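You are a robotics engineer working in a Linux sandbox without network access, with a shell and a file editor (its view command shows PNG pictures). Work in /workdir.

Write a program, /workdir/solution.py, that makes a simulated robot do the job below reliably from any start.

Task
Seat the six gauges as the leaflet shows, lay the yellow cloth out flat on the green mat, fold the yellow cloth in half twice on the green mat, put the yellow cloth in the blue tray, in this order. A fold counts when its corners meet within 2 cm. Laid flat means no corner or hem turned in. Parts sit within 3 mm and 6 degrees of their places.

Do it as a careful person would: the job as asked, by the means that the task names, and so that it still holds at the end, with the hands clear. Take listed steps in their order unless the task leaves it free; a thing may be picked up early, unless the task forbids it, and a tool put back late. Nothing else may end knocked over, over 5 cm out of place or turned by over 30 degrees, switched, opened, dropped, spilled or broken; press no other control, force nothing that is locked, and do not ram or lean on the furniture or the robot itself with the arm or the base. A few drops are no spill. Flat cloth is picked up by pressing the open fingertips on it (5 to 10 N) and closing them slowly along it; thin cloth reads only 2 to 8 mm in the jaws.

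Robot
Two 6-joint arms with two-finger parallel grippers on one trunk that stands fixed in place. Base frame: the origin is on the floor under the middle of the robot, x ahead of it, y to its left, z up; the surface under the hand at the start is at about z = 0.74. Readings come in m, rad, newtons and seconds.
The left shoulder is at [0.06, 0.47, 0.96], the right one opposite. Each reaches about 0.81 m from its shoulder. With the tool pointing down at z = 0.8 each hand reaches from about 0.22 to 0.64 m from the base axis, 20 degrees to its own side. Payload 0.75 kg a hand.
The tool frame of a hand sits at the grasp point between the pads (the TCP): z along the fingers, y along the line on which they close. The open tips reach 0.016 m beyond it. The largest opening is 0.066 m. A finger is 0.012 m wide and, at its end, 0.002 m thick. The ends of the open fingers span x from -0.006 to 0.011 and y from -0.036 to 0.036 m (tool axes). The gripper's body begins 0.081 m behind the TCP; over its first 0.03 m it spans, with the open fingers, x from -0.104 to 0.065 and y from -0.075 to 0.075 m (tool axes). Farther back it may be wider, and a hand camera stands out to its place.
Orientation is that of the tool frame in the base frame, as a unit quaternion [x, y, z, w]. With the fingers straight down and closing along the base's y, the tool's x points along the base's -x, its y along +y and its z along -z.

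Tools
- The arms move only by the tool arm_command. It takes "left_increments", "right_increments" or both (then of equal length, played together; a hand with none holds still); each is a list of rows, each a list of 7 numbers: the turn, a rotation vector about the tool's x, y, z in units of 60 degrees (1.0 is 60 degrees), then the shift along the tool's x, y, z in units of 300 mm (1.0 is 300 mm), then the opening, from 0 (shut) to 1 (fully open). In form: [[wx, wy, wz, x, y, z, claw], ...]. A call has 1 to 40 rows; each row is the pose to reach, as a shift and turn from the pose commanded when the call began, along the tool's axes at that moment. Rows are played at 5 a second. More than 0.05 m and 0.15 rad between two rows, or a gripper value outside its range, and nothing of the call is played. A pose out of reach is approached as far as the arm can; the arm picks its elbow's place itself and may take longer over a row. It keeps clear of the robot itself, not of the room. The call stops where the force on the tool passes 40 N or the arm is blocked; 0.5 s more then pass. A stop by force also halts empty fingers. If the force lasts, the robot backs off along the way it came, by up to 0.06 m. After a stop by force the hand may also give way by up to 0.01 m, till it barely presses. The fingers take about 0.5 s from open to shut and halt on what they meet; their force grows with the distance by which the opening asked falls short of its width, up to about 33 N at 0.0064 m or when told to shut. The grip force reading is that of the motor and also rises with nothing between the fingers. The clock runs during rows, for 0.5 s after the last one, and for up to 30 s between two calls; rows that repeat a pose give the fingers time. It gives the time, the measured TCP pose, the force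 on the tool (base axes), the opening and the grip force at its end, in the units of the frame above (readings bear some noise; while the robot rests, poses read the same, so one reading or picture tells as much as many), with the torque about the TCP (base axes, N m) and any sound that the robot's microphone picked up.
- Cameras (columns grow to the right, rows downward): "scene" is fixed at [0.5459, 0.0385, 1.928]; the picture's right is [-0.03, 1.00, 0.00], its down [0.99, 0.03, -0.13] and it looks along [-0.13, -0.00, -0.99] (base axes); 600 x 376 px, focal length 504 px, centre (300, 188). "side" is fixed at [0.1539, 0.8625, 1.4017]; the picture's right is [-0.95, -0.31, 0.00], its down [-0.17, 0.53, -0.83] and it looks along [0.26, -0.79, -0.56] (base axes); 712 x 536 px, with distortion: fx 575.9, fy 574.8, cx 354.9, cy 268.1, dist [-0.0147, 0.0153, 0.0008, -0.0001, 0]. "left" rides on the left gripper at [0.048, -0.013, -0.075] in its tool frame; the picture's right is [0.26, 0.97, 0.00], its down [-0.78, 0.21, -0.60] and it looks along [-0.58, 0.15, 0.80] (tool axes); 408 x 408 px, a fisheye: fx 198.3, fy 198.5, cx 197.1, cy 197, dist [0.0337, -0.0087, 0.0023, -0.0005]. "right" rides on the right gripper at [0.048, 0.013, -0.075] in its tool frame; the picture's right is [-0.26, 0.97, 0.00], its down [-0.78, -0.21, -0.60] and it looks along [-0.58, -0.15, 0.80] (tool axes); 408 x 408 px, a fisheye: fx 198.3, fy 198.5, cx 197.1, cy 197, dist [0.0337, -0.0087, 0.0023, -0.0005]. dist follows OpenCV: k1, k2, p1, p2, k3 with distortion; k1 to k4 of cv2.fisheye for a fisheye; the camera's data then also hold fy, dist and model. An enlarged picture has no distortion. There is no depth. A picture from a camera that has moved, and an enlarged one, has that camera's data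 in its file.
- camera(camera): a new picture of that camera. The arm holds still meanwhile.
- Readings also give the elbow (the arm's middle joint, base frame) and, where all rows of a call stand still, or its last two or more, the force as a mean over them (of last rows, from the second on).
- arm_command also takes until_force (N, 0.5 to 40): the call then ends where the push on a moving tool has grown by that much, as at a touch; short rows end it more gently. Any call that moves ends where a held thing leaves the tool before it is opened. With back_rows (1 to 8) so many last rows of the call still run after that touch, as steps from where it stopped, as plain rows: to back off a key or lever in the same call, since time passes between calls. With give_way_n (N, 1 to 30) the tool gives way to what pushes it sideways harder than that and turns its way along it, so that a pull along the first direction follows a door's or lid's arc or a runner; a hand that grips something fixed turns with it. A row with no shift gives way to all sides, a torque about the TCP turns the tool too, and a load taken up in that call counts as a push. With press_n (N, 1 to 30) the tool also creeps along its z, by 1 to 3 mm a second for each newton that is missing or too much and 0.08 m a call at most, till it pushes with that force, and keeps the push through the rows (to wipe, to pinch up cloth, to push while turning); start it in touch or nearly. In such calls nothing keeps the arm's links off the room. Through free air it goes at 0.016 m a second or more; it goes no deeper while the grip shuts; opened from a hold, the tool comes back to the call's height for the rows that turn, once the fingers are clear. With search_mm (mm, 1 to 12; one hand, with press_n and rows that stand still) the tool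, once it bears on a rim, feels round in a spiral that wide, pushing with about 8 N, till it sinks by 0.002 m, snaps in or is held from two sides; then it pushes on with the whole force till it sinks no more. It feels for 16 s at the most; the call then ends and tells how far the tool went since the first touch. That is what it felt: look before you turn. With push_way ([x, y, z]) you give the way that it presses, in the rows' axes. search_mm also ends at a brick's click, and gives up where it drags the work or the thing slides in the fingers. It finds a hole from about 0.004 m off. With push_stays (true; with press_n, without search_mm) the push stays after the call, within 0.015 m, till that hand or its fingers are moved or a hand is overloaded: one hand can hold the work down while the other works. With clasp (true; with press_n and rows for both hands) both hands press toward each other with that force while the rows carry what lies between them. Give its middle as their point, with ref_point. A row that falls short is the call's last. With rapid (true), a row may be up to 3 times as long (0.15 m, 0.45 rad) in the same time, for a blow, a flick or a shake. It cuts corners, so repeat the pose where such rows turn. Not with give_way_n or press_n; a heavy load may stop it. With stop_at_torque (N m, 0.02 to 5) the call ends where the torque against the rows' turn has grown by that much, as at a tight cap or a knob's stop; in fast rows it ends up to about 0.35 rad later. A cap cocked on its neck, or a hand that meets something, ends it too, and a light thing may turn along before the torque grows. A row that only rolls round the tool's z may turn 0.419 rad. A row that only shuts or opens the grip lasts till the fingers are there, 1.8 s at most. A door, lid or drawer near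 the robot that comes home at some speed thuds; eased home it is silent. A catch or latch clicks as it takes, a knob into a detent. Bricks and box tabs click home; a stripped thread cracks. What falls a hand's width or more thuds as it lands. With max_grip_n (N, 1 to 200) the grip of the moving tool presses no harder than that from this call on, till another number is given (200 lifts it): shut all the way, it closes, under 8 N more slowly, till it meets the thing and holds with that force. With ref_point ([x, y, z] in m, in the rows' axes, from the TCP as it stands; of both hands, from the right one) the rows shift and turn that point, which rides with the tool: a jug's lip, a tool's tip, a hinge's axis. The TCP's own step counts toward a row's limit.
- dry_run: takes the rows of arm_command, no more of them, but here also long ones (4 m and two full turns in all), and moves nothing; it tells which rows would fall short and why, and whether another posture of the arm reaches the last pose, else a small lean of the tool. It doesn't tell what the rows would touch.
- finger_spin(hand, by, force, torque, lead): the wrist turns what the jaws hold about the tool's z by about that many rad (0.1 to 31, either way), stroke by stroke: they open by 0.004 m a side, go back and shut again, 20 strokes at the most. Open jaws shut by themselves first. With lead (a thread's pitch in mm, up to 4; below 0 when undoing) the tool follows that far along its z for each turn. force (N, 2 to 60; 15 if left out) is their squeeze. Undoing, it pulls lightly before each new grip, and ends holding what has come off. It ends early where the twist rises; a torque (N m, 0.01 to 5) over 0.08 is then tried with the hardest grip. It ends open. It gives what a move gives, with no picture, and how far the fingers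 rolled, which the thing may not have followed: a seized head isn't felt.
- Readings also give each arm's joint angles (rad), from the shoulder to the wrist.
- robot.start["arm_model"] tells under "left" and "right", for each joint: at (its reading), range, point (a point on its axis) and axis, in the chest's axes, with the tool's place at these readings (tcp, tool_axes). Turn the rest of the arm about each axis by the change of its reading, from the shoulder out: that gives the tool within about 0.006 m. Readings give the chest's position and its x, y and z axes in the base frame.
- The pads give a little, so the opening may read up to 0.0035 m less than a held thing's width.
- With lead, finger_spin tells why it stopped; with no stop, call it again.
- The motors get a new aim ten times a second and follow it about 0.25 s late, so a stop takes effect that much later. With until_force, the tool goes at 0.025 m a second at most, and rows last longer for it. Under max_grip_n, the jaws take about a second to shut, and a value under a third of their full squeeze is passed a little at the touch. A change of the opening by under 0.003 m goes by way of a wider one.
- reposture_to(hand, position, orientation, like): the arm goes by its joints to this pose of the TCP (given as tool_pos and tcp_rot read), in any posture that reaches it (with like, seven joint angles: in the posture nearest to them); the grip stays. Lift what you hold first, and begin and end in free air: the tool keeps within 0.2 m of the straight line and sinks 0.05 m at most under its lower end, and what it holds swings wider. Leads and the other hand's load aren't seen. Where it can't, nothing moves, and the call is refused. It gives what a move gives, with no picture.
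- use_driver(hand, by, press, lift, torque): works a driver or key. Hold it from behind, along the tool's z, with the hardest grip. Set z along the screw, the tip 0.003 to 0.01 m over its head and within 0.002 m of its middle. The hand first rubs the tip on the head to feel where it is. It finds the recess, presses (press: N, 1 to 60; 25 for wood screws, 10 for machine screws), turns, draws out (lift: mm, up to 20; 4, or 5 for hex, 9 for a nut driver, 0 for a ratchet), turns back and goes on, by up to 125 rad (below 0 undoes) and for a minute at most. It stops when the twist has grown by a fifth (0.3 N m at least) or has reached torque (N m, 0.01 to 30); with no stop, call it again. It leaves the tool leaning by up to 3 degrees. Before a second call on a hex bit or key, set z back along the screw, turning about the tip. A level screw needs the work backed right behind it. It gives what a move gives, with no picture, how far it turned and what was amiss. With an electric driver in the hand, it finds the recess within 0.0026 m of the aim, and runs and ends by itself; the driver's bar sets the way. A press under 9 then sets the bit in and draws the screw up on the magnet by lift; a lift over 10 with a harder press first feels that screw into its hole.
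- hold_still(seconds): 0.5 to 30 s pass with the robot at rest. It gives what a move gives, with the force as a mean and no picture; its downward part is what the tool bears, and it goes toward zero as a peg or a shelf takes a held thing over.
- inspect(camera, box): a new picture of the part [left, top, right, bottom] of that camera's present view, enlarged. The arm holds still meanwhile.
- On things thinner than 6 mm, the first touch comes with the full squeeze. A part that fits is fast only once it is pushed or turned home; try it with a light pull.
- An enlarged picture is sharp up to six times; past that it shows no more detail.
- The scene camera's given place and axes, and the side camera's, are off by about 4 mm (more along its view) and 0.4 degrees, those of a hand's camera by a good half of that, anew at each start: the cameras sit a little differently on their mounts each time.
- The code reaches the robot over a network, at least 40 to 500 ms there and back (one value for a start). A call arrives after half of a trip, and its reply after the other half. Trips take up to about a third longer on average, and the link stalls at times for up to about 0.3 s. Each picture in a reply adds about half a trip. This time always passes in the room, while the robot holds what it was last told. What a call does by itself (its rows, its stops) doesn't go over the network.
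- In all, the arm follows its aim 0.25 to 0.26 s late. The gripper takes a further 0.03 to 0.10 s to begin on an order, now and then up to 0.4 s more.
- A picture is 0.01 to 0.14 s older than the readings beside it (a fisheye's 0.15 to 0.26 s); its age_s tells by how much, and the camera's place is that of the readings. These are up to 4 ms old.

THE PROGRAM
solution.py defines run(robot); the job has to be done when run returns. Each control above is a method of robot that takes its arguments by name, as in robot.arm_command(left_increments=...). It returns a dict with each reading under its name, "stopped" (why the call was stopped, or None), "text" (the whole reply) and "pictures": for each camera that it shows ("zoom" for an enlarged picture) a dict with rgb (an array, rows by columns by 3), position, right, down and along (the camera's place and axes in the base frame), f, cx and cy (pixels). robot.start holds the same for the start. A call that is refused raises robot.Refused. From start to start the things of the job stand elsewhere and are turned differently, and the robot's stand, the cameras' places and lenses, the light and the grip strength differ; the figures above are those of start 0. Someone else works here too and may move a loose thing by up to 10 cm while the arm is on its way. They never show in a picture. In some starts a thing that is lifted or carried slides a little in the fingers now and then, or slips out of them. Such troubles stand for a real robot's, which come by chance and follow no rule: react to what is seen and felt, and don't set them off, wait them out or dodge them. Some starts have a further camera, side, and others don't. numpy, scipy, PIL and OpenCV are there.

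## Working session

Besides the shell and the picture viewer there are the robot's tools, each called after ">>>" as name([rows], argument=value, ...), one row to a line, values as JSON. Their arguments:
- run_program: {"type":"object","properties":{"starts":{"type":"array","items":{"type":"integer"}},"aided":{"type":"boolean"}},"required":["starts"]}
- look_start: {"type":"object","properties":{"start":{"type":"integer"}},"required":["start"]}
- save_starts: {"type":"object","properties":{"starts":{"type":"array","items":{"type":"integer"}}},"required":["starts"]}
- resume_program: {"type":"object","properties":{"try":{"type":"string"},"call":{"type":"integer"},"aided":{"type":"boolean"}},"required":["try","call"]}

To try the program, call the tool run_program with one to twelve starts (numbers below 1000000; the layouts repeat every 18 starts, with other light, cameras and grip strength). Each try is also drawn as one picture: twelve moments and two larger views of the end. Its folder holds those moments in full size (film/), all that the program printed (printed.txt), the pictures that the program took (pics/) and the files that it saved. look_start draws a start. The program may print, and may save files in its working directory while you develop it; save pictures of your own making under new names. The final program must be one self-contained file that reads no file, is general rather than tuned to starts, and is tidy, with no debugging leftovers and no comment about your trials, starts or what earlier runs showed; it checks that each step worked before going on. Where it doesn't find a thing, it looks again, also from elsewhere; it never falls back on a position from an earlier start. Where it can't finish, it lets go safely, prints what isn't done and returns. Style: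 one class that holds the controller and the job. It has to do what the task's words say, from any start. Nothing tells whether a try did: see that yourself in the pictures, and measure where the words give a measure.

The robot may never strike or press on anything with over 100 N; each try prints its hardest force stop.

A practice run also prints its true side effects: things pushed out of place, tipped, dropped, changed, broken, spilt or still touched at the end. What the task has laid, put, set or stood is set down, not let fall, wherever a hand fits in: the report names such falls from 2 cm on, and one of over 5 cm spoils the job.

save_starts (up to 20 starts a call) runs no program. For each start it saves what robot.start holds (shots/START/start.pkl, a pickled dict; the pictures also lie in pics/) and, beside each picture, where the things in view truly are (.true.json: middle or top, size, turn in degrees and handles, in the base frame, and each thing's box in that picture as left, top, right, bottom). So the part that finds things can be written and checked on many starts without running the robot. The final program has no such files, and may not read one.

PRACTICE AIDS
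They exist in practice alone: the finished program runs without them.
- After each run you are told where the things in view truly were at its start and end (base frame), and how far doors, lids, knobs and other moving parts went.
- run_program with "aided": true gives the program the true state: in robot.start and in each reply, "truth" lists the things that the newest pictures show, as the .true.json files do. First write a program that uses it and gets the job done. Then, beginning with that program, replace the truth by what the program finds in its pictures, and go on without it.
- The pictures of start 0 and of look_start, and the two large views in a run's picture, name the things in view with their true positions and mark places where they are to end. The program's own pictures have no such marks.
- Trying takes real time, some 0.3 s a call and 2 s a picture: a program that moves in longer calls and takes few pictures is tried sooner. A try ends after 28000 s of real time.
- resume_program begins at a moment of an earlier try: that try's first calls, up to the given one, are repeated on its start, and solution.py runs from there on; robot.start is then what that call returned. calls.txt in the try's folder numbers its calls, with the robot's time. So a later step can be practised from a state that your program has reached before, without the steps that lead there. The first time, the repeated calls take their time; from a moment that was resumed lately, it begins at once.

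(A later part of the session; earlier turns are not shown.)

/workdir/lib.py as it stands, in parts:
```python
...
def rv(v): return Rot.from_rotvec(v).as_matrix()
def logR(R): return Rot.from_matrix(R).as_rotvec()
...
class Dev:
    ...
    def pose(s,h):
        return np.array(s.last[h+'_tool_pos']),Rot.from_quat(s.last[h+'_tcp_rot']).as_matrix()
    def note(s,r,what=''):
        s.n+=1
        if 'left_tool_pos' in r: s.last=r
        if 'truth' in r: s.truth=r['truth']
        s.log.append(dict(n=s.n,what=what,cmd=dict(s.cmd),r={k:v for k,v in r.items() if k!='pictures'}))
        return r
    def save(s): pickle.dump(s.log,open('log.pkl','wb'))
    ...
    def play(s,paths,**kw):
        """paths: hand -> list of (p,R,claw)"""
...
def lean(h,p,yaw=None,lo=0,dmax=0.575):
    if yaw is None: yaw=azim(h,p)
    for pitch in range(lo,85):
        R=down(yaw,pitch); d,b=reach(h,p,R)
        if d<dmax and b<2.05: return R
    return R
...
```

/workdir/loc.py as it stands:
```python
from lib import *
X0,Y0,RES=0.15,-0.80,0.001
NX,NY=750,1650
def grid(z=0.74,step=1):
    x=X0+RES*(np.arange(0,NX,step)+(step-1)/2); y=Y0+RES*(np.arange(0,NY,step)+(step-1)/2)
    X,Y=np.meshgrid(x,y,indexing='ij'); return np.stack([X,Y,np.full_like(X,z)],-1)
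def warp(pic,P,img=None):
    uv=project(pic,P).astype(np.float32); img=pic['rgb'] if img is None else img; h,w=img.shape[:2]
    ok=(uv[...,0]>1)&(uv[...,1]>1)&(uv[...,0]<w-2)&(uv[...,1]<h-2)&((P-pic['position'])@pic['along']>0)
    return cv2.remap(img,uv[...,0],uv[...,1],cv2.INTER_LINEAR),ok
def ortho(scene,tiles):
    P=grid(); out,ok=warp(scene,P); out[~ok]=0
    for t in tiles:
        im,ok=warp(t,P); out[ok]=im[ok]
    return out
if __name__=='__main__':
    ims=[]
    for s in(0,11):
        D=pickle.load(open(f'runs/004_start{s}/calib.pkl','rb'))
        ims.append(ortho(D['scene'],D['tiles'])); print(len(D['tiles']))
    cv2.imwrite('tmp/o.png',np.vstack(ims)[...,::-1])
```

View /workdir/tmp/o.png

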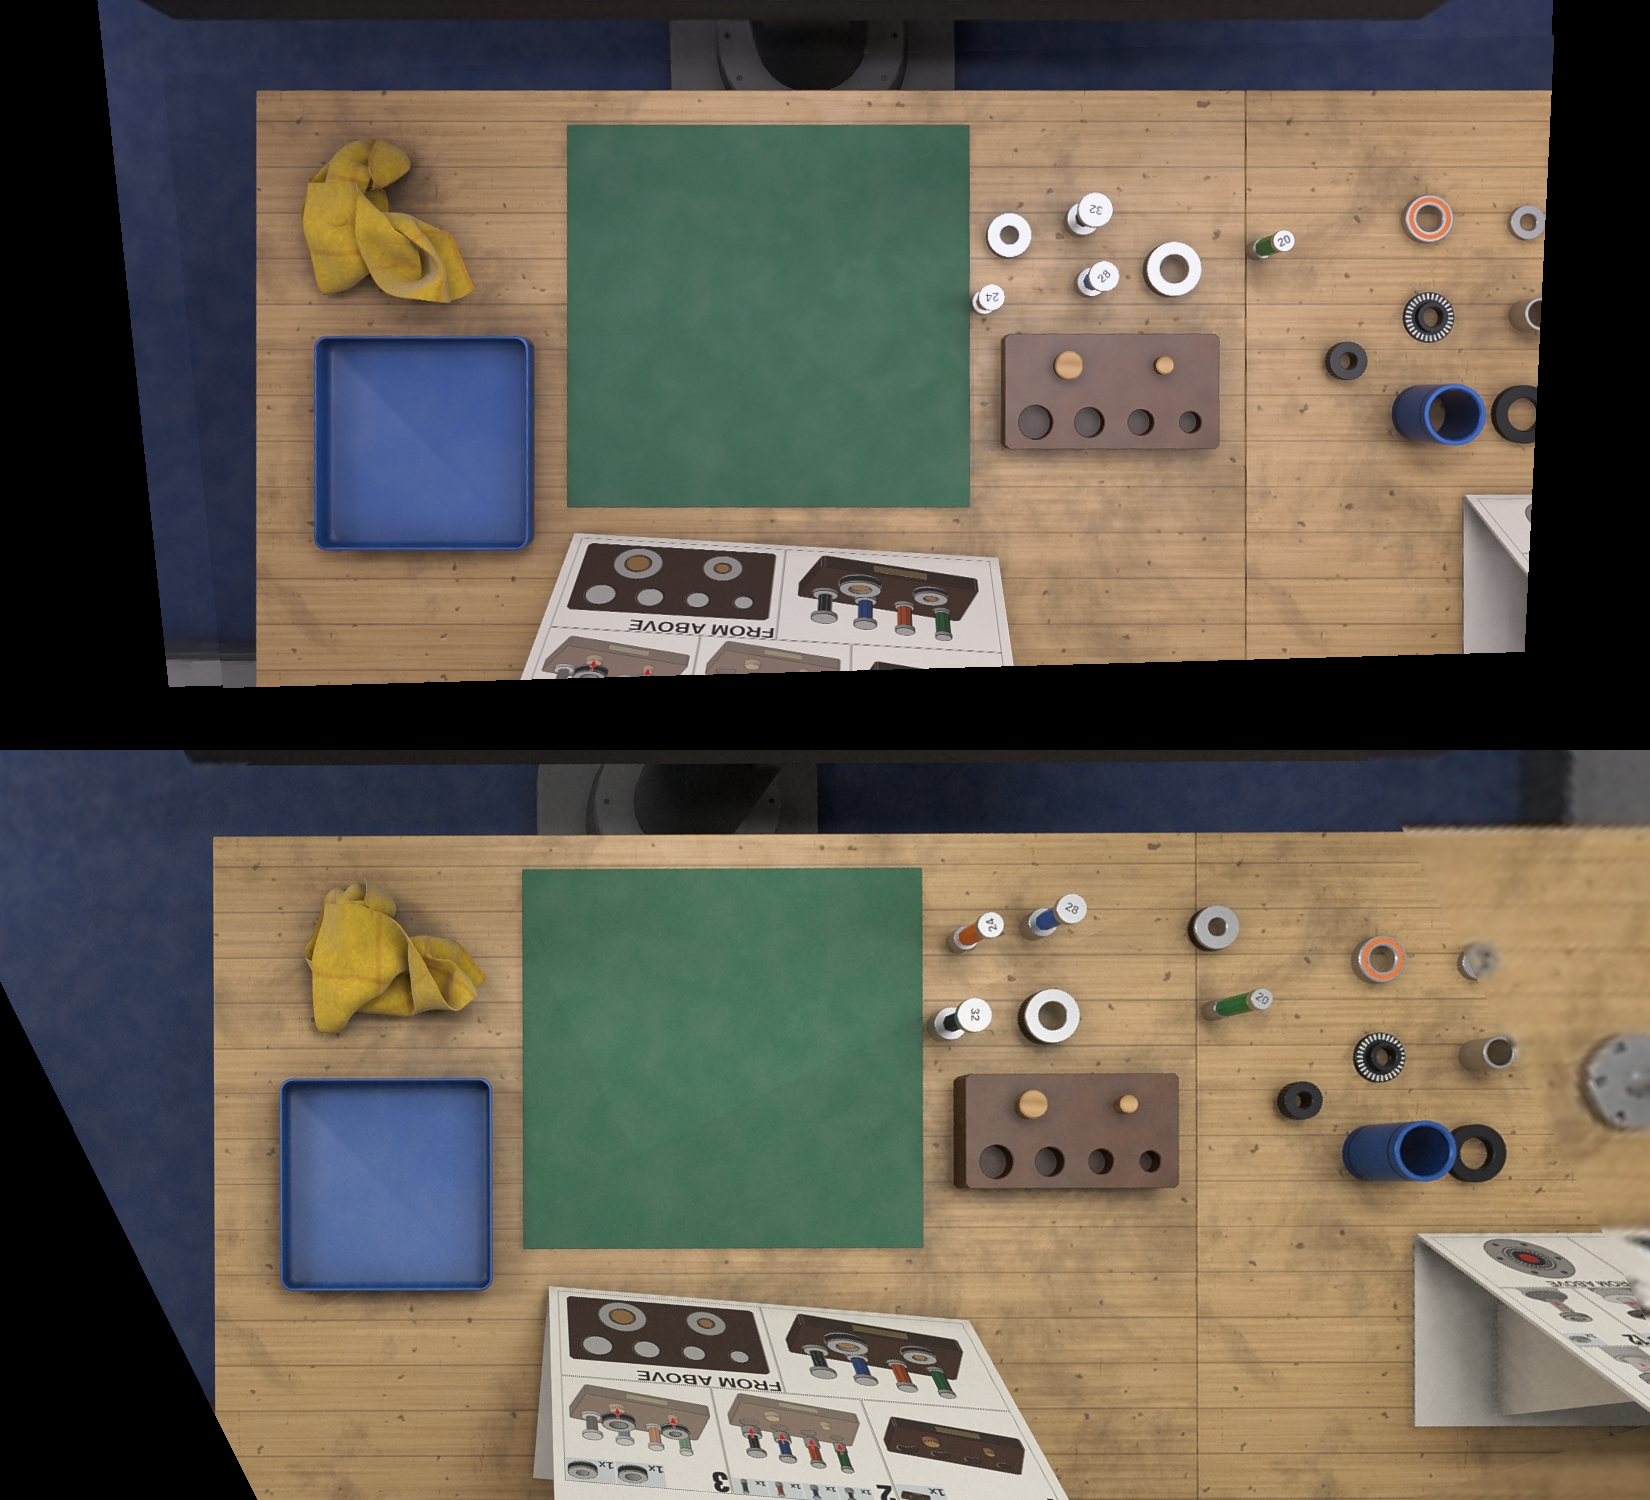

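View /workdir/tmp/sheet.png

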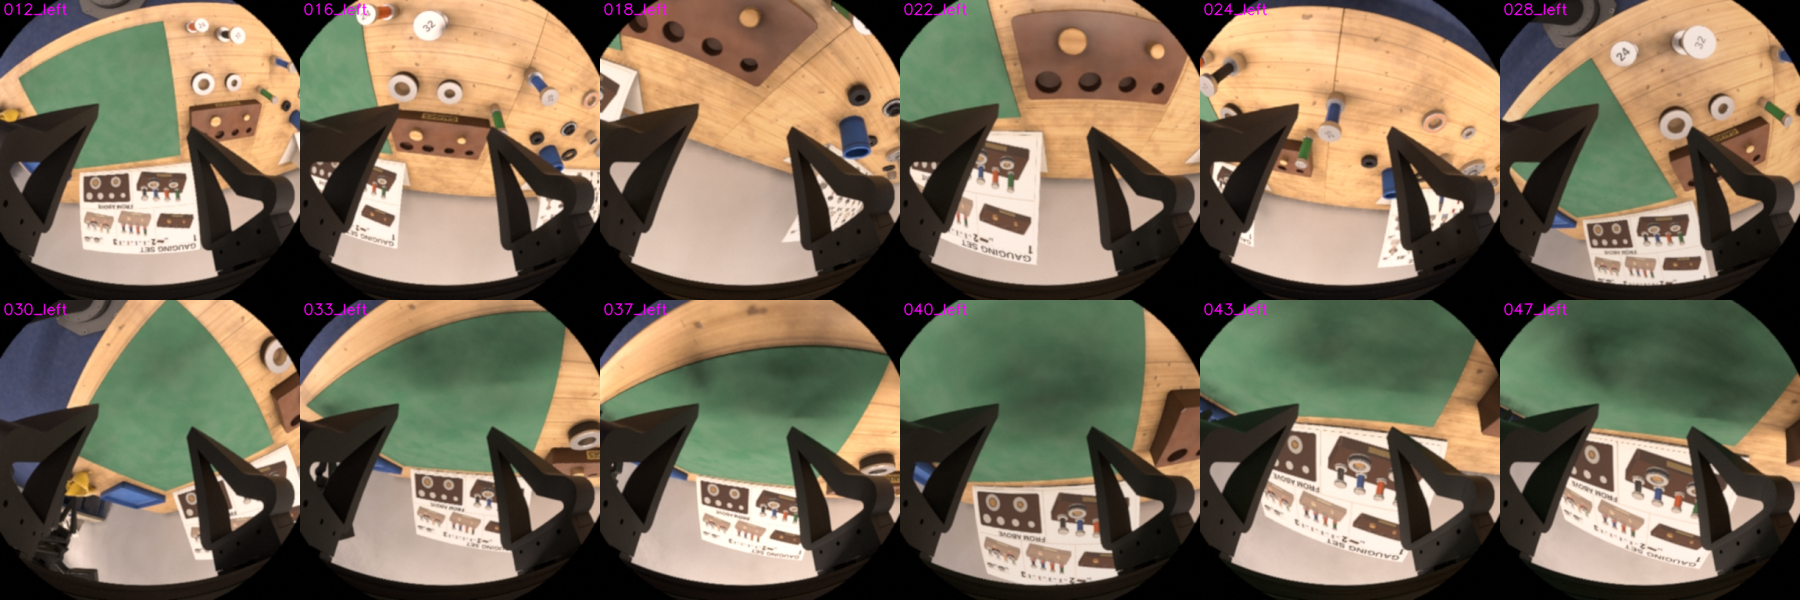

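```bash
cd /workdir; cat > loc2.py <<'EOF'
from loc import *
from scipy import ndimage as ndi
def rays(pic,step=1):
    h,w=pic['rgb'].shape[:2]
    u,v=np.meshgrid(np.arange(0,w,step)+(step-1)/2,np.arange(0,h,step)+(step-1)/2)
    x=(u-pic['cx']+OFF)/pic['f']; y=(v-pic['cy']+OFF)/pic.get('fy',pic['f'])
    rd=np.hypot(x,y)+1e-9; th=rd.copy(); k=pic['dist']
    for _ in range(6):
        t2=th*th; th=rd/(1+t2*(k[0]+t2*(k[1]+t2*(k[2]+t2*k[3]))))
    return np.stack([x/rd*np.sin(th),y/rd*np.sin(th),np.cos(th)],-1).astype(np.float32)
OFF=0.0
def chroma(rgb):
    l=np.log(cv2.GaussianBlur(rgb,(0,0),0.8).astype(np.float32)+6)
    return l[...,0]-l[...,1], l[...,1]-l[...,2], l[...,1]
def classes(rgb):
    a,b,l=chroma(rgb)
    mat=(a<-0.22)&(b>0.03)&(b<0.6)&(l>3.3)
    wood=(a>0.08)&(a<0.42)&(b>0.14)&(b<0.75)&(l>4.3)
    return mat,wood
def flatmask(rgb,r=2):
    mat,wood=classes(rgb); k=lambda n:cv2.getStructuringElement(cv2.MORPH_ELLIPSE,(2*n+1,2*n+1))
    m=cv2.morphologyEx((mat|wood).astype(np.uint8),cv2.MORPH_CLOSE,k(r+1))
    return cv2.erode(cv2.morphologyEx(m,cv2.MORPH_OPEN,k(r+2)),k(r))
class Map:
    def __init__(s,o):
        s.o=o; mat,wood=classes(o)
        n,lab,st,_=cv2.connectedComponentsWithStats(mat.astype(np.uint8)); i=1+st[1:,4].argmax()
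        c=cv2.findContours((lab==i).astype(np.uint8),cv2.RETR_EXTERNAL,cv2.CHAIN_APPROX_NONE)[0][0]
        s.rect=cv2.minAreaRect(c); s.mat=np.zeros(o.shape[:2],np.uint8); cv2.fillPoly(s.mat,[np.round(cv2.boxPoints(s.rect)*16).astype(np.int32)],1,shift=4)
        s.ok=flatmask(o,3); s.img=np.dstack([o,s.ok*255]).astype(np.uint8)
        s.pyr=[s.img,cv2.GaussianBlur(s.img,(0,0),1.5),cv2.GaussianBlur(s.img,(0,0),4)]
    def render(s,c,R,d,pix):
        w=d@R.astype(np.float32); wz=np.minimum(w[...,2],-0.02)
        def hit(z):
            t=(z-c[2])/wz; return t,((c[1]+t*w[...,1]-Y0)/RES).astype(np.float32),((c[0]+t*w[...,0]-X0)/RES).astype(np.float32)
        t,u,v=hit(0.743); on=cv2.remap(s.mat,u,v,cv2.INTER_NEAREST)>0
        t2,u2,v2=hit(0.74); on|=cv2.remap(s.mat,u2,v2,cv2.INTER_NEAREST)>0
        t,u,v=np.where(on,t,t2),np.where(on,u,u2),np.where(on,v,v2)
        foot=t*pix/np.sqrt(-wz)/RES
        im=cv2.remap(s.pyr[0],u,v,cv2.INTER_LINEAR)
        for lim,p in((2.5,s.pyr[1]),(7,s.pyr[2])): im=np.where((foot>lim)[...,None],cv2.remap(p,u,v,cv2.INTER_LINEAR),im)
        return im[...,:3],(im[...,3]>200)&(wz<-0.15),t
def feat(rgb,m,lo,hi):
    l=np.log(rgb.astype(np.float32)+8); f=np.dstack([l[...,0]+l[...,1],2*(l[...,0]-l[...,1])])*m[...,None]
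    g=lambda a,s:cv2.GaussianBlur(a,(0,0),s)
    f=g(f,lo)/(g(m,lo)[...,None]+1e-4)-g(f,hi)/(g(m,hi)[...,None]+1e-4)
    e=g((f*f).sum(-1)*m,hi)/(g(m,hi)+1e-4)
    return f/np.sqrt(e+0.03**2)[...,None]
def locate(M,pic,c,R,levels=((4,3,12,6),(4,1.2,5,5),(2,1.0,4,4),(1,1.0,4,4)),dbg=None):
    c0,R0=c.copy(),R.copy(); mask=flatmask(pic['rgb'])
    for step,lo,hi,its in levels:
        d=rays(pic,step); h,w=d.shape[:2]
        im=cv2.resize(pic['rgb'],(w,h),interpolation=cv2.INTER_AREA); mk=cv2.resize(mask*255,(w,h),interpolation=cv2.INTER_AREA)>200
        du,dv=np.gradient(d,axis=1),np.gradient(d,axis=0)
        du/=(du*du).sum(-1,keepdims=True); dv/=(dv*dv).sum(-1,keepdims=True)
        for it in range(its):
            ren,ok,t=M.render(c,R,d,step/pic['f']); m=(ok&mk).astype(np.float32)
            A,B=feat(im,m,lo,hi),feat(ren,m,lo,hi); sel=cv2.erode(m,np.ones((3,3)))>0
            if sel.sum()<200: return None
            S=(A+B)/2; g=np.gradient(S,axis=1)[sel][...,None]*du[sel][:,None]+np.gradient(S,axis=0)[sel][...,None]*dv[sel][:,None]
            J=np.concatenate([g/t[sel][:,None,None],np.cross(d[sel][:,None],g)],-1).reshape(-1,6)
            r=(A-B)[sel].reshape(-1)
            gl=lambda a:cv2.GaussianBlur(a*m,(0,0),hi)
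            ncc=gl((A*B).sum(-1))/np.sqrt(gl((A*A).sum(-1))*gl((B*B).sum(-1))+1e-6)
            wt=np.repeat((0.1+np.clip(ncc[sel],0,1)**2) if step<4 else np.ones(sel.sum()),2)/(1+r*r)
            H=(J*wt[:,None]).T@J/(lo*lo*30); b=(J*wt[:,None]).T@r/(lo*lo*30)
            prior=np.diag([1/0.02**2]*3+[1/0.08**2]*3); e=np.r_[R@(c-c0),logR(R0@R.T)]
            x=np.linalg.solve(H+prior,b-prior@e)
            c=c+R.T@x[:3]; R=rv(-x[3:])@R
    score=(A*B)[sel].sum()/np.sqrt((A*A)[sel].sum()*(B*B)[sel].sum())
    if dbg is not None: dbg+=[np.vstack([im,np.where(m[...,None]>0,ren,ren//3)])]
    return c,R,score,np.linalg.inv(H+prior)
if __name__=='__main__':
    import sys
    for s in map(int,sys.argv[1:]):
        D=pickle.load(open(f'runs/004_start{s}/calib.pkl','rb')); M=Map(ortho(D['scene'],D['tiles'])); print(M.rect); dbg=[]; res=[]
        for sh in D['shots']:
            p=sh['pic']; c0=np.array(p['position']); R0=Rot.from_matrix(np.array([p['right'],p['down'],p['along']])).as_matrix(); t=time.time()
            o=locate(M,p,c0,R0,dbg=dbg)
            if o is None: print('none'); continue
            c,R,sc,C=o; tp=np.array(sh['r'][sh['h']+'_tool_pos']); Rt=Rot.from_quat(sh['r'][sh['h']+'_tcp_rot']).as_matrix()
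            dR=R.T@R0; tcp=c+dR@(tp-c0)
            res.append(dict(h=sh['h'],r=sh['r'],p=tcp,R=dR@Rt,sc=sc,C=C,cmd=sh['cmd']))
            if s==int(sys.argv[1]): print(sh['h'][0],tp.round(2),np.round((tcp-tp)*1000,1),np.round(np.degrees(logR(dR)),1),'%.2f'%sc,np.round(np.sqrt(np.diag(C))*[1e3,1e3,1e3,57,57,57],2),'%.1fs'%(time.time()-t))
        pickle.dump(dict(res=res,model=D['start']['arm_model']),open(f'tmp/loc{s}.pkl','wb'))
        cv2.imwrite(f'tmp/dbg{s}.png',cv2.resize(np.hstack(dbg[:12:2]),None,fx=.7,fy=.7)[...,::-1])
EOF
python3 loc2.py 4 0 11 16
```

```text
((779.5, 411.5), (375.0, 393.0), 90.0)
l [0.46 0.12 1.  ] [-1.3  8.7 -1.8] [-0.3 -1.7  4.4] 0.78 [0.82 1.31 0.53 0.19 0.1  0.08] 0.4s
r [ 0.46 -0.18  1.  ] [-4.6  4.1 -2.9] [-1.3  0.5  3.6] 0.77 [1.09 1.36 0.77 0.22 0.13 0.11] 0.4s
l [0.46 0.32 0.91] [ 1.7  6.2 -1.2] [-0.4 -1.2  3.5] 0.74 [0.6  0.57 0.31 0.12 0.09 0.07] 0.4s
l [0.64 0.38 0.88] [-0.9  5.  -2. ] [-0.9 -2.2  2.9] 0.56 [0.7  0.82 0.39 0.19 0.13 0.1 ] 0.3s
r [ 0.64 -0.44  0.88] [-4.9 11.7 -2.2] [-0.9  0.5  3.2] 0.72 [1.66 1.73 0.63 0.36 0.3  0.18] 0.3s
l [0.64 0.24 0.88] [-0.2  6.2 -1.7] [-0.5 -0.9  4.1] 0.58 [0.56 0.88 0.37 0.21 0.11 0.07] 0.3s
l [0.41 0.47 0.87] [ 2.3  7.5 -1. ] [ 0.1 -0.8  3.4] 0.72 [0.5  0.58 0.25 0.13 0.1  0.08] 0.3s
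r [ 0.41 -0.52  0.87] [-3.3 15.5  0.1] [0.5 0.5 4. ] 0.75 [0.79 1.03 0.5  0.21 0.17 0.13] 0.3s
l [0.44 0.22 0.88] [ 1.2  6.7 -2.4] [ 0.  -1.7  3.8] 0.82 [0.43 0.51 0.24 0.1  0.08 0.06] 0.4s
l [0.41 0.09 0.88] [-0.3  5.1 -1.7] [-0.7 -0.5  3.8] 0.79 [0.54 0.74 0.29 0.13 0.11 0.11] 0.4s
r [ 0.41 -0.15  0.88] [-2.9  5.2  1.1] [-0.4  0.8  3.9] 0.82 [0.6  0.7  0.26 0.14 0.11 0.09] 0.4s
l [0.42 0.09 0.81] [-1.9  1.2 -0.1] [-2.5  0.1  2.7] 0.66 [0.36 0.35 0.17 0.11 0.09 0.09] 0.4s
r [ 0.41 -0.15  0.8 ] [-0.7  5.2  3.8] [0.6 1.8 4. ] 0.72 [0.34 0.4  0.19 0.09 0.1  0.1 ] 0.4s
l [0.41 0.09 0.77] [-2.7  0.6 -0.5] [-2.6  0.1  2.5] 0.56 [0.27 0.25 0.14 0.11 0.11 0.09] 0.4s
r [ 0.41 -0.15  0.76] [-0.5  5.4  2.5] [0.3 0.7 3.8] 0.59 [0.23 0.25 0.13 0.08 0.1  0.11] 0.4s
l [0.56 0.09 0.8 ] [-1.3  5.1 -2. ] [-1.  -1.1  3.8] 0.49 [0.49 0.41 0.24 0.12 0.14 0.11] 0.4s
r [ 0.56 -0.15  0.8 ] [-3.2  5.5  1.4] [0.  0.6 4. ] 0.53 [0.49 0.41 0.23 0.12 0.13 0.11] 0.4s
l [0.66 0.1  0.8 ] [-2.5  3.7 -0.8] [-2.3  0.   3. ] 0.49 [0.44 0.38 0.26 0.14 0.15 0.07] 0.3s
r [ 0.66 -0.16  0.8 ] [-3.8  4.7 -1.5] [-0.6 -0.3  3.9] 0.42 [0.52 0.48 0.27 0.18 0.17 0.12] 0.3s
l [0.66 0.1  0.77] [-0.2  3.4  0.9] [-2.9 -0.5  2.6] 0.32 [0.35 0.26 0.22 0.13 0.17 0.09] 0.3s
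r [ 0.66 -0.16  0.78] [-3.2  5.  -1.2] [-0.5 -0.3  3.9] 0.33 [0.42 0.34 0.21 0.15 0.17 0.13] 0.3s
l [0.66 0.1  0.85] [-2.   3.8 -0.1] [-2.3 -0.2  3.1] 0.65 [0.65 0.7  0.43 0.2  0.16 0.08] 0.3s
r [ 0.65 -0.16  0.85] [-4.2  4.2 -2.1] [-0.7 -0.2  3.8] 0.59 [0.63 0.83 0.43 0.24 0.16 0.09] 0.3s
l [0.46 0.12 0.99] [-0.5  5.8 -0.1] [-1.8 -0.3  3.5] 0.78 [0.9  1.25 0.6  0.19 0.12 0.08] 0.3s
r [ 0.46 -0.18  0.99] [-2.9  4.7  3. ] [1.3 1.8 4.6] 0.83 [1.01 1.26 0.44 0.17 0.13 0.1 ] 0.3s
((768.5, 315.5), (379.0, 401.0), 90.0)
((722.2404174804688, 307.9885559082031), (377.66546630859375, 397.7642517089844), 89.79753875732422)
((824.0186767578125, 365.0292663574219), (378.2691650390625, 398.17303466796875), 89.5787124633789)
```

View /workdir/tmp/dbg4.png

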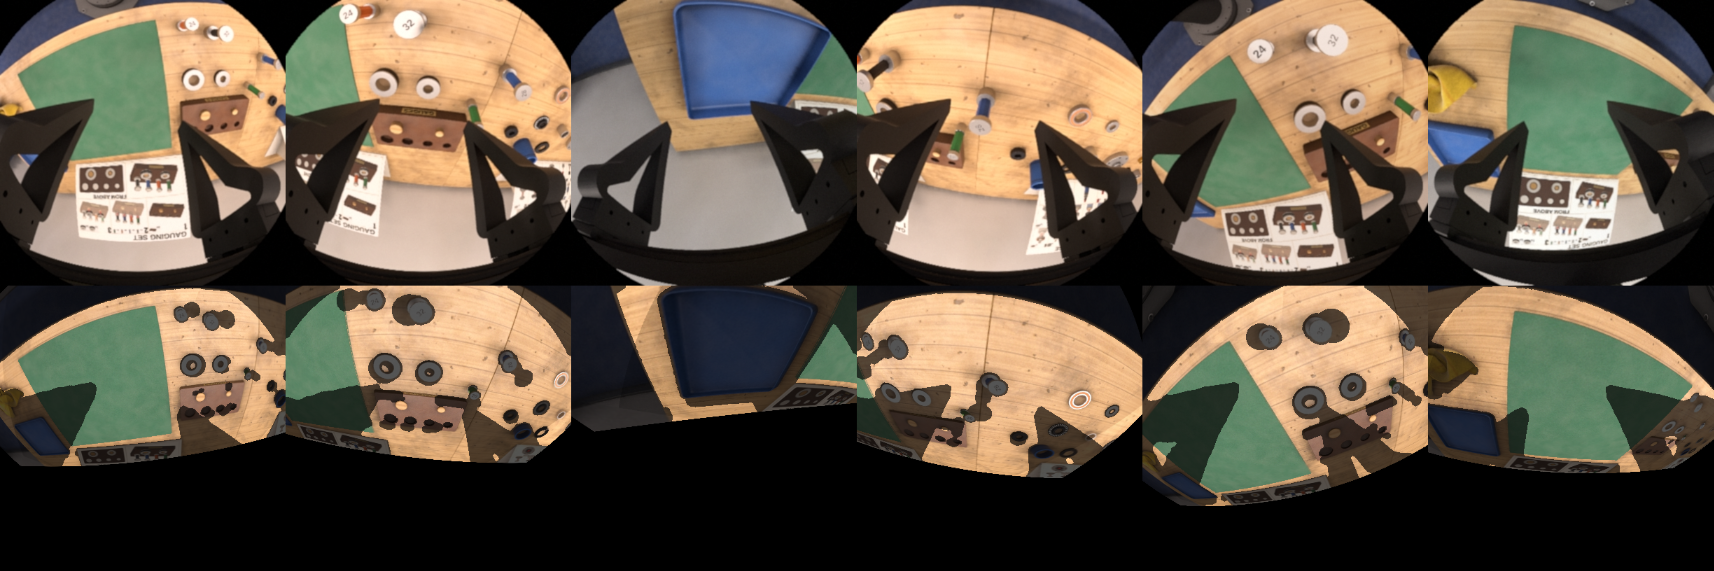

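```bash
cd /workdir; cat > kin.py <<'EOF'
from lib import *
def rod(a,t):
    K=np.array([[0,-a[2],a[1]],[a[2],0,-a[0]],[-a[1],a[0],0]]); return np.eye(3)+np.sin(t)*K+(1-np.cos(t))*K@K
class Kin:
    def __init__(s,m,chest=(-0.0001,0.0001,0.9601)):
        k=[0,1,3,4,5,6]; s.q0=np.array(m['at'])[k]; s.pt=np.array(m['point'])[k]+chest; s.ax=np.array(m['axis'])[k]; s.ax/=np.linalg.norm(s.ax,axis=1)[:,None]
        s.tcp=np.array(m['tcp'])+chest; s.R=Rot.from_matrix(np.array(m['tool_axes']).T).as_matrix(); s.rng=np.array(m['range'])[k]
    def fk(s,q):
        R=np.eye(3); t=np.zeros(3); A=[];P=[]
        for i in range(6):
            A.append(R@s.ax[i]); P.append(R@s.pt[i]+t); Q=rod(s.ax[i],q[i]-s.q0[i]); t=t+R@(s.pt[i]-Q@s.pt[i]); R=R@Q
        p=R@s.tcp+t; A=np.array(A); s.P=np.array(P)
        return p,R@s.R,np.vstack([np.cross(A,p-s.P).T,A.T])
    def ik(s,p,R,q):
        q=q.copy()
        for _ in range(40):
            p1,R1,J=s.fk(q); e=np.r_[p-p1,logR(R@R1.T)]
            if abs(e).max()<1e-6: break
            dq=np.linalg.solve(J.T@J+1e-6*np.eye(6),J.T@e); q+=dq/max(1,abs(dq).max()/0.3)
        return q
def q6(r,h): return np.array(r[h+'_joint angles'])[[0,1,3,4,5,6]]
EOF
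cat > fit.py <<'EOF'
from kin import *
import sys
for s in (4,0,11,16):
  D=pickle.load(open(f'tmp/loc{s}.pkl','rb'))
  for h in('left','right'):
    K=Kin(D['model'][h]); rows=[r for r in D['res'] if r['h']==h and r['sc']>0.3]; A=[];Y=[];fe=[]
    for r in rows:
        q=q6(r['r'],h); p,R,J=K.fk(q); tp=np.array(r['r'][h+'_tool_pos']); Rt=Rot.from_quat(r['r'][h+'_tcp_rot']).as_matrix(); fe.append(np.linalg.norm(p-tp))
        y=np.r_[r['p']-tp,logR(r['R']@Rt.T)]
        tool=np.block([[R,np.zeros((3,3))],[np.zeros((3,3)),R]]); base=np.eye(6)[:,:3]
        lever=np.array([0,np.hypot(*(K.P[4]-K.P[1])[:2]),np.hypot(*(K.P[4]-K.P[2])[:2]),0,0,0]); g=np.array([0,0,-1,0,0,0])@J
        tau=J.T@np.r_[r['r'][h+'_ft_force'],r['r'][h+'_torque']]
        A.append(dict(j=J,t=tool,b=base,g=J*g,s=J*np.sign(g),f=J*np.tanh(tau/[1,1,1,.2,.2,.1]))); Y.append(y)
    Y=np.array(Y); W=np.array([1e3]*3+[200]*3); pri=dict(j=[.03]*6,t=[.003]*3+[.03]*3,b=[.008]*3,g=[.05]*6,s=[.005]*6,f=[.005]*6)
    o=f'{s} {h} n={len(rows)} fkerr {max(fe)*1000:.1f}'
    for keys in('tb','jb','jtb','jtbg','jtbf','jtbgsf'):
        X=np.array([np.hstack([a[k]*pri[k] for k in keys]) for a in A])*W[:,None]; y=Y*W; E=[]
        for i in range(len(y)):
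            Xi=np.delete(X,i,0).reshape(-1,X.shape[-1]); w=np.linalg.solve(Xi.T@Xi+np.eye(X.shape[-1]),Xi.T@np.delete(y,i,0).ravel()); E.append((y[i]-X[i]@w)/W)
        E=np.array(E); o+=f' | {keys} {np.sqrt((E[:,:3]**2).sum(1).mean())*1000:.1f}mm {np.degrees(np.sqrt((E[:,3:]**2).sum(1).mean())):.2f}d'
    print(o); w=w*np.concatenate([pri[k] for k in keys]); print('   j',np.degrees(w[:6]).round(1),'t',(w[6:9]*1e3).round(1),np.degrees(w[9:12]).round(1),'b',(w[12:15]*1e3).round(1),'g',np.degrees(w[15:21]).round(1),'s',np.degrees(w[21:27]).round(1),'f',np.degrees(w[27:]).round(1))
D=pickle.load(open(f'tmp/loc4.pkl','rb'))
for h in ('left','right'):
  K=Kin(D['model'][h]); prev=None
  for r in D['res']:
    if r['h']!=h: continue
    q=q6(r['r'],h); qc=K.ik(*r['cmd'],q); p,R,J=K.fk(q); tau=J.T@np.r_[r['r'][h+'_ft_force'],r['r'][h+'_torque']]
    if prev is not None and h=='left': print(h[0],'dq',(qc-prev).round(2),'lag mrad',((qc-q)*1000).round(0),'tau',tau.round(2))
    prev=qc
EOF
python3 fit.py
```

```text
4 left n=14 fkerr 1.1 | tb 3.0mm 0.78d | jb 1.7mm 0.34d | jtb 1.7mm 0.33d | jtbg 1.7mm 0.34d | jtbf 1.6mm 0.33d | jtbgsf 1.7mm 0.34d
   j [ 0.4  0.3 -1.1 -1.2 -0.4  2.3] t [1.8 1.2 0.8] [-0.1 -0.3 -2.3] b [-3.   7.1 -3.7] g [ 0.  -0.5  1.6 -0.5 -1.7  0. ] s [ 0.   0.  -0.  -0.  -0.   0.1] f [-0.   0.   0.1 -0.1 -0.1 -0. ]
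4 right n=11 fkerr 0.9 | tb 3.6mm 0.66d | jb 4.1mm 0.61d | jtb 2.1mm 0.50d | jtbg 2.1mm 0.51d | jtbf 2.4mm 0.49d | jtbgsf 2.3mm 0.53d
   j [-0.3 -0.2 -0.3  1.   1.3 -2.2] t [ 2.5  1.3 -6.1] [-0.8 -0.9 -2.2] b [ 6.2 10.7 -3.7] g [ 0.  -0.4  2.6 -0.2 -1.9 -0. ] s [ 0.  -0.  -0.   0.1  0.   0.1] f [ 0.   0.   0.  -0.  -0.1 -0.1]
0 left n=14 fkerr 1.1 | tb 2.1mm 0.71d | jb 1.3mm 0.20d | jtb 1.2mm 0.16d | jtbg 1.1mm 0.18d | jtbf 1.3mm 0.17d | jtbgsf 1.2mm 0.21d
   j [-0.3 -0.3 -0.3  0.9  1.1 -0.8] t [-1.8 -0.7 -1.3] [ 0.1 -0.2  0.8] b [ 4.9  1.1 -1.3] g [ 0.   0.4 -0.4 -0.4  0.8 -0. ] s [ 0. -0. -0. -0.  0. -0.] f [ 0. -0.  0. -0. -0. -0.]
0 right n=11 fkerr 1.3 | tb 3.9mm 1.74d | jb 1.4mm 0.21d | jtb 1.3mm 0.21d | jtbg 1.0mm 0.23d | jtbf 1.4mm 0.22d | jtbgsf 1.0mm 0.25d
   j [-1.  -0.4  0.2  3.5 -0.6  0.4] t [-0.7  0.2 -3.5] [0.  0.1 0.4] b [ 0.9 -6.6 -1.9] g [ 0.   0.4 -1.4  0.   1.7  0. ] s [ 0.  -0.   0.  -0.1 -0.1 -0. ] f [-0.1 -0.   0.   0.1  0.   0. ]
11 left n=14 fkerr 1.1 | tb 4.4mm 1.77d | jb 1.6mm 0.29d | jtb 1.5mm 0.30d | jtbg 1.5mm 0.35d | jtbf 1.7mm 0.31d | jtbgsf 1.6mm 0.37d
   j [-1.3 -0.5 -0.9  4.3 -0.4 -0.1] t [ 0.7 -0.5  0.2] [ 0.2 -0.2  0.1] b [-8.5  3.3 -2.9] g [ 0.   0.3  1.  -0.5 -0.1 -0. ] s [ 0. -0. -0.  0. -0. -0.] f [ 0.   0.   0.  -0.  -0.1 -0. ]
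11 right n=11 fkerr 0.7 | tb 2.0mm 0.42d | jb 1.3mm 0.10d | jtb 0.9mm 0.09d | jtbg 1.1mm 0.09d | jtbf 1.0mm 0.11d | jtbgsf 1.1mm 0.11d
   j [ 0.1 -0.4  0.1  0.3  1.  -0.8] t [ 1.   0.1 -2.5] [ 0.1  0.2 -0.8] b [ 2.2  0.2 -0.8] g [ 0.   0.5 -0.1 -0.   0.1  0. ] s [ 0. -0.  0.  0. -0.  0.] f [ 0. -0.  0.  0. -0. -0.]
16 left n=14 fkerr 1.1 | tb 4.4mm 1.73d | jb 1.2mm 0.31d | jtb 1.1mm 0.31d | jtbg 1.1mm 0.32d | jtbf 1.2mm 0.30d | jtbgsf 1.2mm 0.30d
   j [ 0.8 -0.4  0.2 -4.6  0.7  0. ] t [0.9 1.2 0.4] [-0.4  0.2 -0. ] b [ 4.1 -3.6 -2.2] g [ 0.   0.5 -0.4  0.9 -0.7 -0. ] s [ 0.  -0.   0.  -0.1  0.   0. ] f [ 0.   0.  -0.  -0.   0.   0.2]
16 right n=11 fkerr 0.9 | tb 6.7mm 2.89d | jb 1.9mm 0.30d | jtb 1.6mm 0.30d | jtbg 1.7mm 0.32d | jtbf 1.7mm 0.30d | jtbgsf 1.7mm 0.33d
   j [ 2.  -0.4  0.2 -5.  -0.9  2.2] t [ 1.4  1.2 -2. ] [0.1 0.  2.2] b [ 6.2  2.  -1.9] g [ 0.   0.8 -1.3  0.1 -0.3 -0. ] s [ 0.  -0.   0.   0.1  0.   0.1] f [-0.  -0.1  0.1 -0.  -0.1 -0. ]
l dq [-0.35 -0.46  1.02 -0.04 -0.77 -0.01] lag mrad [ -2. -17.   6.  -9. -13.   5.] tau [ 0.56  0.22 -4.78  0.21 -2.84  0.06]
l dq [-0.17  0.44 -0.48 -0.27 -0.15  0.45] lag mrad [ -5.  -4.  -1. -21.  -4.   3.] tau [-0.32 -0.1   4.55  0.33  3.21  0.04]
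l dq [ 0.16  0.26 -0.53  0.34  0.42 -0.69] lag mrad [ 4. -0. -8. -6.  7. -1.] tau [-0.31  3.25  6.92 -0.23  5.09  0.  ]
l dq [-0.4  -0.84  1.37  0.06 -0.47 -0.19] lag mrad [ -3. -13. -18. -21.   9.  11.] tau [ 0.32  0.44 -3.95  0.19 -2.08 -0.01]
l dq [ 0.61  0.43 -0.67 -0.09  0.49  0.06] lag mrad [  5.  11. -11.  -5.   5.   0.] tau [ 0.16  1.4   5.52  0.04  3.1  -0.01]
l dq [ 0.2   0.05 -0.07  0.14 -0.22 -0.31] lag mrad [  5.   6.  -2.  -2. -11.  -1.] tau [ 0.08  1.09  4.97 -0.31  3.41 -0.05]
l dq [ 0.08  0.05  0.32 -0.5  -0.63  1.04] lag mrad [  6.  12.   7. -10.  -9.  14.] tau [-0.12 -2.82 -2.53 -0.06 -0.6   0.06]
l dq [ 0.02  0.08 -0.01 -0.27 -0.02  0.38] lag mrad [ 5.  9. -6.  9. -2. -8.] tau [-1.08 -1.56  2.48  0.14  1.72  0.07]
l dq [-0.24  0.38 -0.96  0.64  0.75 -0.91] lag mrad [ -7.   4.  -1.   2.  -5. -13.] tau [ 0.03  2.96  6.65 -0.09  4.95 -0.03]
l dq [-0.1   0.07 -0.   -0.   -0.51  0.  ] lag mrad [ -3.   8. -10. -10. -13.   2.] tau [ 1.08  1.    4.89  0.06  3.74 -0.07]
l dq [ 0.    0.05  0.01 -0.   -0.08  0.  ] lag mrad [ -1.   4.   2. -19.  -9.  13.] tau [ 1.45 -1.32  1.38  0.12  1.53 -0.04]
l dq [ 0.   -0.19  0.    0.    0.17 -0.  ] lag mrad [  2. -57.  22. -17. -13.  11.] tau [ 0.73  4.96  3.02  0.05  0.77 -0.03]
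l dq [ 0.17 -0.66  0.64  0.    0.24 -0.  ] lag mrad [ -1. -24.  -4.  -7.   5.  -1.] tau [-1.53  0.54 -4.78 -0.34 -3.7   0.03]
```

```bash
cd /workdir; cat > solution.py <<'EOF'
import sys; sys.path.insert(0,'/workdir')
from kin import *
def run(robot):
    sys.stdout=open('out.txt','w')
    d=Dev(robot); K={h:Kin(robot.start['arm_model'][h]) for h in SH}
    P={'left':np.array([0.62,0.27,0.88]),'right':np.array([0.42,-0.27,0.88])}
    d.go(**{h:dict(p=P[h],R=lean(h,P[h],lo=20,dmax=0.54)) for h in P},hold=3)
    def rep(tag):
        o=tag
        for h in P:
            q=K[h].ik(*d.pose(h),q6(d.last,h)); qc=K[h].ik(*d.cmd[h],q)
            o+=f" | {np.round((d.pose(h)[0]-P[h])*1000,1)} q {np.round((q-Q0[h])*1000).astype(int)} lag {np.round((qc-q)*1000).astype(int)} F {np.round(d.last[h+'_ft_force']).astype(int)}"
        print(o)
    Q0={h:K[h].ik(*d.cmd[h],q6(d.last,h)) for h in P}
    rep('start'); d.note(robot.hold_still(seconds=3)); rep('3s')
    off=np.zeros(6)
    for sg,n in((1,6),(-1,12)):
        for i in range(n):
            off+=sg*0.005
            d.go(**{h:dict(zip('pR',K[h].fk(Q0[h]+off)[:2])) for h in P}); rep('%+3d'%round(off[0]*1000))
    d.note(robot.hold_still(seconds=3)); rep('3s')
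    for amp,n,rows in((0.03,10,1),(0.03,10,2),(0.02,6,2),(0.03,16,1)):
        paths={h:[(*K[h].fk(Q0[h]+amp*(1-i/n)*(-1)**i)[:2],1) for i in range(n+1) for _ in range(rows)] for h in P}
        d.play(paths); rep(f'dither {amp} {n} {rows}')
        d.go(**{h:dict(d=[0,0,0.05]) for h in P}); rep('up'); d.note(robot.hold_still(seconds=1)); rep('1s');  d.note(robot.hold_still(seconds=2)); rep('2s')
        d.go(**{h:dict(p=P[h]) for h in P},step=0.01); rep('down')
    d.save()
EOF
```

```text
(no output)
```

>>> run_program(starts=[4])

```text
start 4: the program crashed; ended at 27 s after 22 calls; force stops 0; side effects: none; picture: runs/005_start4/film.png
truly, at the start (base frame, m): green plug gauge middle [0.548, 0.408, 0.778], turned 90.0 degrees; orange plug gauge middle [0.392, 0.222, 0.778], turned 108.0 degrees; blue plug gauge middle [0.465, 0.452, 0.778], turned -143.0 degrees; black plug gauge middle [0.409, 0.29, 0.778], turned 135.0 degrees; small ring gauge middle [0.524, 0.318, 0.748], turned 100.0 degrees; large ring gauge middle [0.52, 0.236, 0.75], turned 157.0 degrees; yellow cloth middle [0.467, -0.405, 0.766], its own corners [[0.39, -0.392, 0.777], [0.471, -0.473, 0.742], [0.438, -0.471, 0.764], [0.486, -0.292, 0.741]], 19% lying open; green mat top [0.561, -0.03, 0.743], turned 90.0 degrees; cloth tray top [0.686, -0.365, 0.744], turned -90.0 degrees
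truly, at the end (base frame, m): green plug gauge middle [0.548, 0.408, 0.778], turned 90.0 degrees; orange plug gauge middle [0.392, 0.222, 0.778], turned 108.0 degrees; blue plug gauge middle [0.465, 0.452, 0.778], turned -143.0 degrees; black plug gauge middle [0.409, 0.29, 0.778], turned 135.0 degrees; small ring gauge middle [0.524, 0.318, 0.748], turned 100.0 degrees; large ring gauge middle [0.52, 0.236, 0.75], turned 157.0 degrees; yellow cloth middle [0.467, -0.405, 0.766], its own corners [[0.39, -0.392, 0.777], [0.471, -0.473, 0.742], [0.438, -0.471, 0.764], [0.486, -0.292, 0.741]], 19% lying open; green mat top [0.561, -0.03, 0.743], turned 90.0 degrees; cloth tray top [0.686, -0.365, 0.744], turned -90.0 degrees; gauge stand middle [0.636, 0.305, 0.762], turned -90.0 degrees; knurled spindle nut middle [0.606, 0.54, 0.749], turned -90.0 degrees; blue tray middle [0.686, -0.365, 0.755], turned -90.0 degrees; spindle housing middle [0.658, 0.619, 0.773], turned -97.0 degrees; leaflet middle [0.877, -0.009, 0.873], turned -92.0 degrees; encoder disc middle [0.563, 0.626, 0.746], turned -86.0 degrees; ball bearing middle [0.466, 0.622, 0.746], turned -91.0 degrees
Traceback (most recent call last):
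  File "solution.py", line 24, in run
    d.play(paths); rep(f'dither {amp} {n} {rows}')
    ~~~~~~^^^^^^^
  File "/workdir/lib.py", line 60, in play
    r=s.r.arm_command(**args,**kw)
Refused: row 1 steps farther than a row can; nothing moved
```

```bash
cd /workdir; head -31 runs/005_start4/out.txt | tr -s ' '; grep dither runs/005_start4/out.txt| tr -s ' '
```

```text
start | [-5.6 2.7 0.6] q [ -5 -17 27 14 1 -4] lag [ 5 17 -27 -14 -1 4] F [-19 6 2] | [-2.4 0.9 -1. ] q [3 1 0 6 8 3] lag [-3 -1 0 -6 -8 -3] F [9 7 0]
3s | [-4.9 2.8 0.9] q [ -5 -18 28 13 -4 -5] lag [ 5 18 -28 -13 4 5] F [-13 4 1] | [-3.1 0.4 -1.1] q [ 3 -1 4 6 7 3] lag [-3 1 -4 -6 -7 -3] F [7 5 0]
 +5 | [-5.8 -0.3 -1.6] q [ 0 -12 25 15 -2 -2] lag [ 5 17 -20 -10 7 7] F [-10 4 2] | [-3.7 1.1 -1.6] q [ 1 0 4 21 7 -4] lag [ 4 5 1 -16 -2 9] F [7 3 2]
+10 | [-8.7 -2.8 -4.9] q [ 5 -8 26 17 4 4] lag [ 5 18 -16 -7 6 6] F [-5 3 2] | [-6.4 2.5 -2.7] q [ 9 -1 8 14 8 12] lag [ 1 11 2 -4 2 -2] F [4 3 3]
+15 | [-11.1 -6.3 -9.8] q [10 0 28 25 3 3] lag [ 5 15 -13 -10 12 12] F [1 0 4] | [-9.4 2.4 -5. ] q [10 0 15 24 7 8] lag [ 5 15 0 -9 8 7] F [3 1 4]
+20 | [-15.2 -9.2 -16.3] q [16 11 25 27 16 12] lag [ 4 9 -5 -7 4 8] F [-4 2 3] | [-13.5 2.7 -7.9] q [14 2 20 28 16 12] lag [ 6 18 0 -8 4 8] F [ 0 -1 4]
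+25 | [-19.6 -11.8 -21.3] q [21 18 27 34 27 16] lag [ 4 7 -2 -9 -2 9] F [-15 8 0] | [-16.8 3.1 -11.1] q [16 8 22 39 23 12] lag [ 9 17 3 -14 2 13] F [2 0 5]
+30 | [-23.2 -15. -24.5] q [26 19 34 41 27 22] lag [ 4 11 -4 -11 3 8] F [ 4 -2 5] | [-21.9 4.6 -14.8] q [27 12 29 37 26 27] lag [ 3 18 1 -7 4 3] F [1 0 4]
+25 | [-22.3 -14.9 -24. ] q [26 20 31 41 27 19] lag [ -1 5 -6 -16 -2 6] F [-21 8 0] | [-22.3 4.4 -15.3] q [26 12 29 40 27 15] lag [ -1 13 -4 -15 -2 10] F [-5 -1 2]
+20 | [-19.2 -12. -23.1] q [22 21 28 31 21 20] lag [ -2 -1 -8 -11 -1 0] F [-8 2 1] | [-21.3 2.6 -15.2] q [23 12 30 32 26 15] lag [ -3 8 -10 -12 -6 5] F [-9 -3 -2]
+15 | [-14.4 -10.3 -19.2] q [19 23 12 22 24 19] lag [-4 -8 3 -7 -9 -4] F [-7 3 2] | [-17.9 2. -14.2] q [19 13 26 25 20 18] lag [ -4 2 -11 -10 -5 -3] F [-8 -3 -1]
+10 | [-10.9 -6.6 -17.2] q [11 22 9 21 19 10] lag [ -1 -12 1 -11 -9 0] F [-12 5 -1] | [-13.9 2.1 -11.6] q [16 12 20 18 14 13] lag [ -6 -2 -10 -8 -4 -3] F [-2 0 -3]
 +5 | [ -8.8 -3.7 -16.8] q [ 6 22 9 16 14 7] lag [ -1 -17 -4 -11 -9 -2] F [-11 3 -2] | [-10.7 1. -10.2] q [10 12 16 19 11 4] lag [ -5 -7 -11 -14 -6 1] F [-5 -1 -4]
 +0 | [ -3.4 -1.4 -13.1] q [ 0 23 -3 16 9 -2] lag [ 0 -23 3 -16 -9 2] F [ 0 0 -2] | [-6.4 -0.6 -8.1] q [ 3 11 10 11 6 1] lag [ -3 -11 -10 -11 -6 -1] F [-2 0 -7]
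 -5 | [ -0.5 2.3 -11.8] q [ -7 23 -5 12 4 -10] lag [ 2 -28 0 -17 -9 5] F [-1 0 -3] | [-2.3 -1.5 -6.1] q [ -3 12 3 9 3 -13] lag [ -2 -17 -8 -14 -8 8] F [-2 0 -6]
-10 | [ 2.6 4.5 -9.5] q [ -8 23 -12 0 2 -8] lag [ -2 -33 2 -10 -12 -2] F [-6 1 -6] | [ 1.3 -1.1 -3.2] q [ -6 10 -2 8 -4 -16] lag [ -4 -20 -8 -18 -6 6] F [-1 0 -9]
-15 | [ 6.7 8.4 -7.5] q [-16 22 -14 -2 -9 -15] lag [ 1 -37 -1 -13 -6 0] F [ 5 -2 -5] | [ 5.3 -2.7 0.9] q [-10 2 -3 -6 -14 -17] lag [ -5 -17 -12 -9 -1 2] F [-2 1 -9]
-20 | [ 8.3 10.2 -6.3] q [-18 21 -15 -9 -11 -18] lag [ -2 -41 -5 -11 -9 -2] F [ 1 0 -7] | [ 8.5 -3.4 4.8] q [-15 -3 -9 -7 -13 -19] lag [ -5 -17 -11 -13 -7 -1] F [-1 0 -8]
-25 | [11.6 13.4 -1.1] q [-25 14 -17 -11 -16 -24] lag [ 0 -39 -8 -14 -9 -1] F [ 1 -1 -7] | [12.7 -5.1 8.7] q [-24 -8 -14 -5 -17 -34] lag [ -1 -17 -11 -20 -8 9] F [ 0 1 -8]
-30 | [16.3 16.7 6.1] q [-31 7 -25 -14 -22 -38] lag [ 1 -37 -5 -16 -8 8] F [ 2 -2 -7] | [16.5 -6. 11.9] q [-26 -12 -16 -21 -27 -28] lag [ -4 -18 -14 -9 -3 -2] F [ 0 1 -7]
3s | [17.5 16.7 8.5] q [-33 6 -30 -12 -20 -41] lag [ 3 -36 0 -18 -10 11] F [ 5 -3 -5] | [18.1 -5.3 13.9] q [-26 -13 -21 -24 -27 -26] lag [ -4 -17 -9 -6 -3 -4] F [ 2 1 -7]
```

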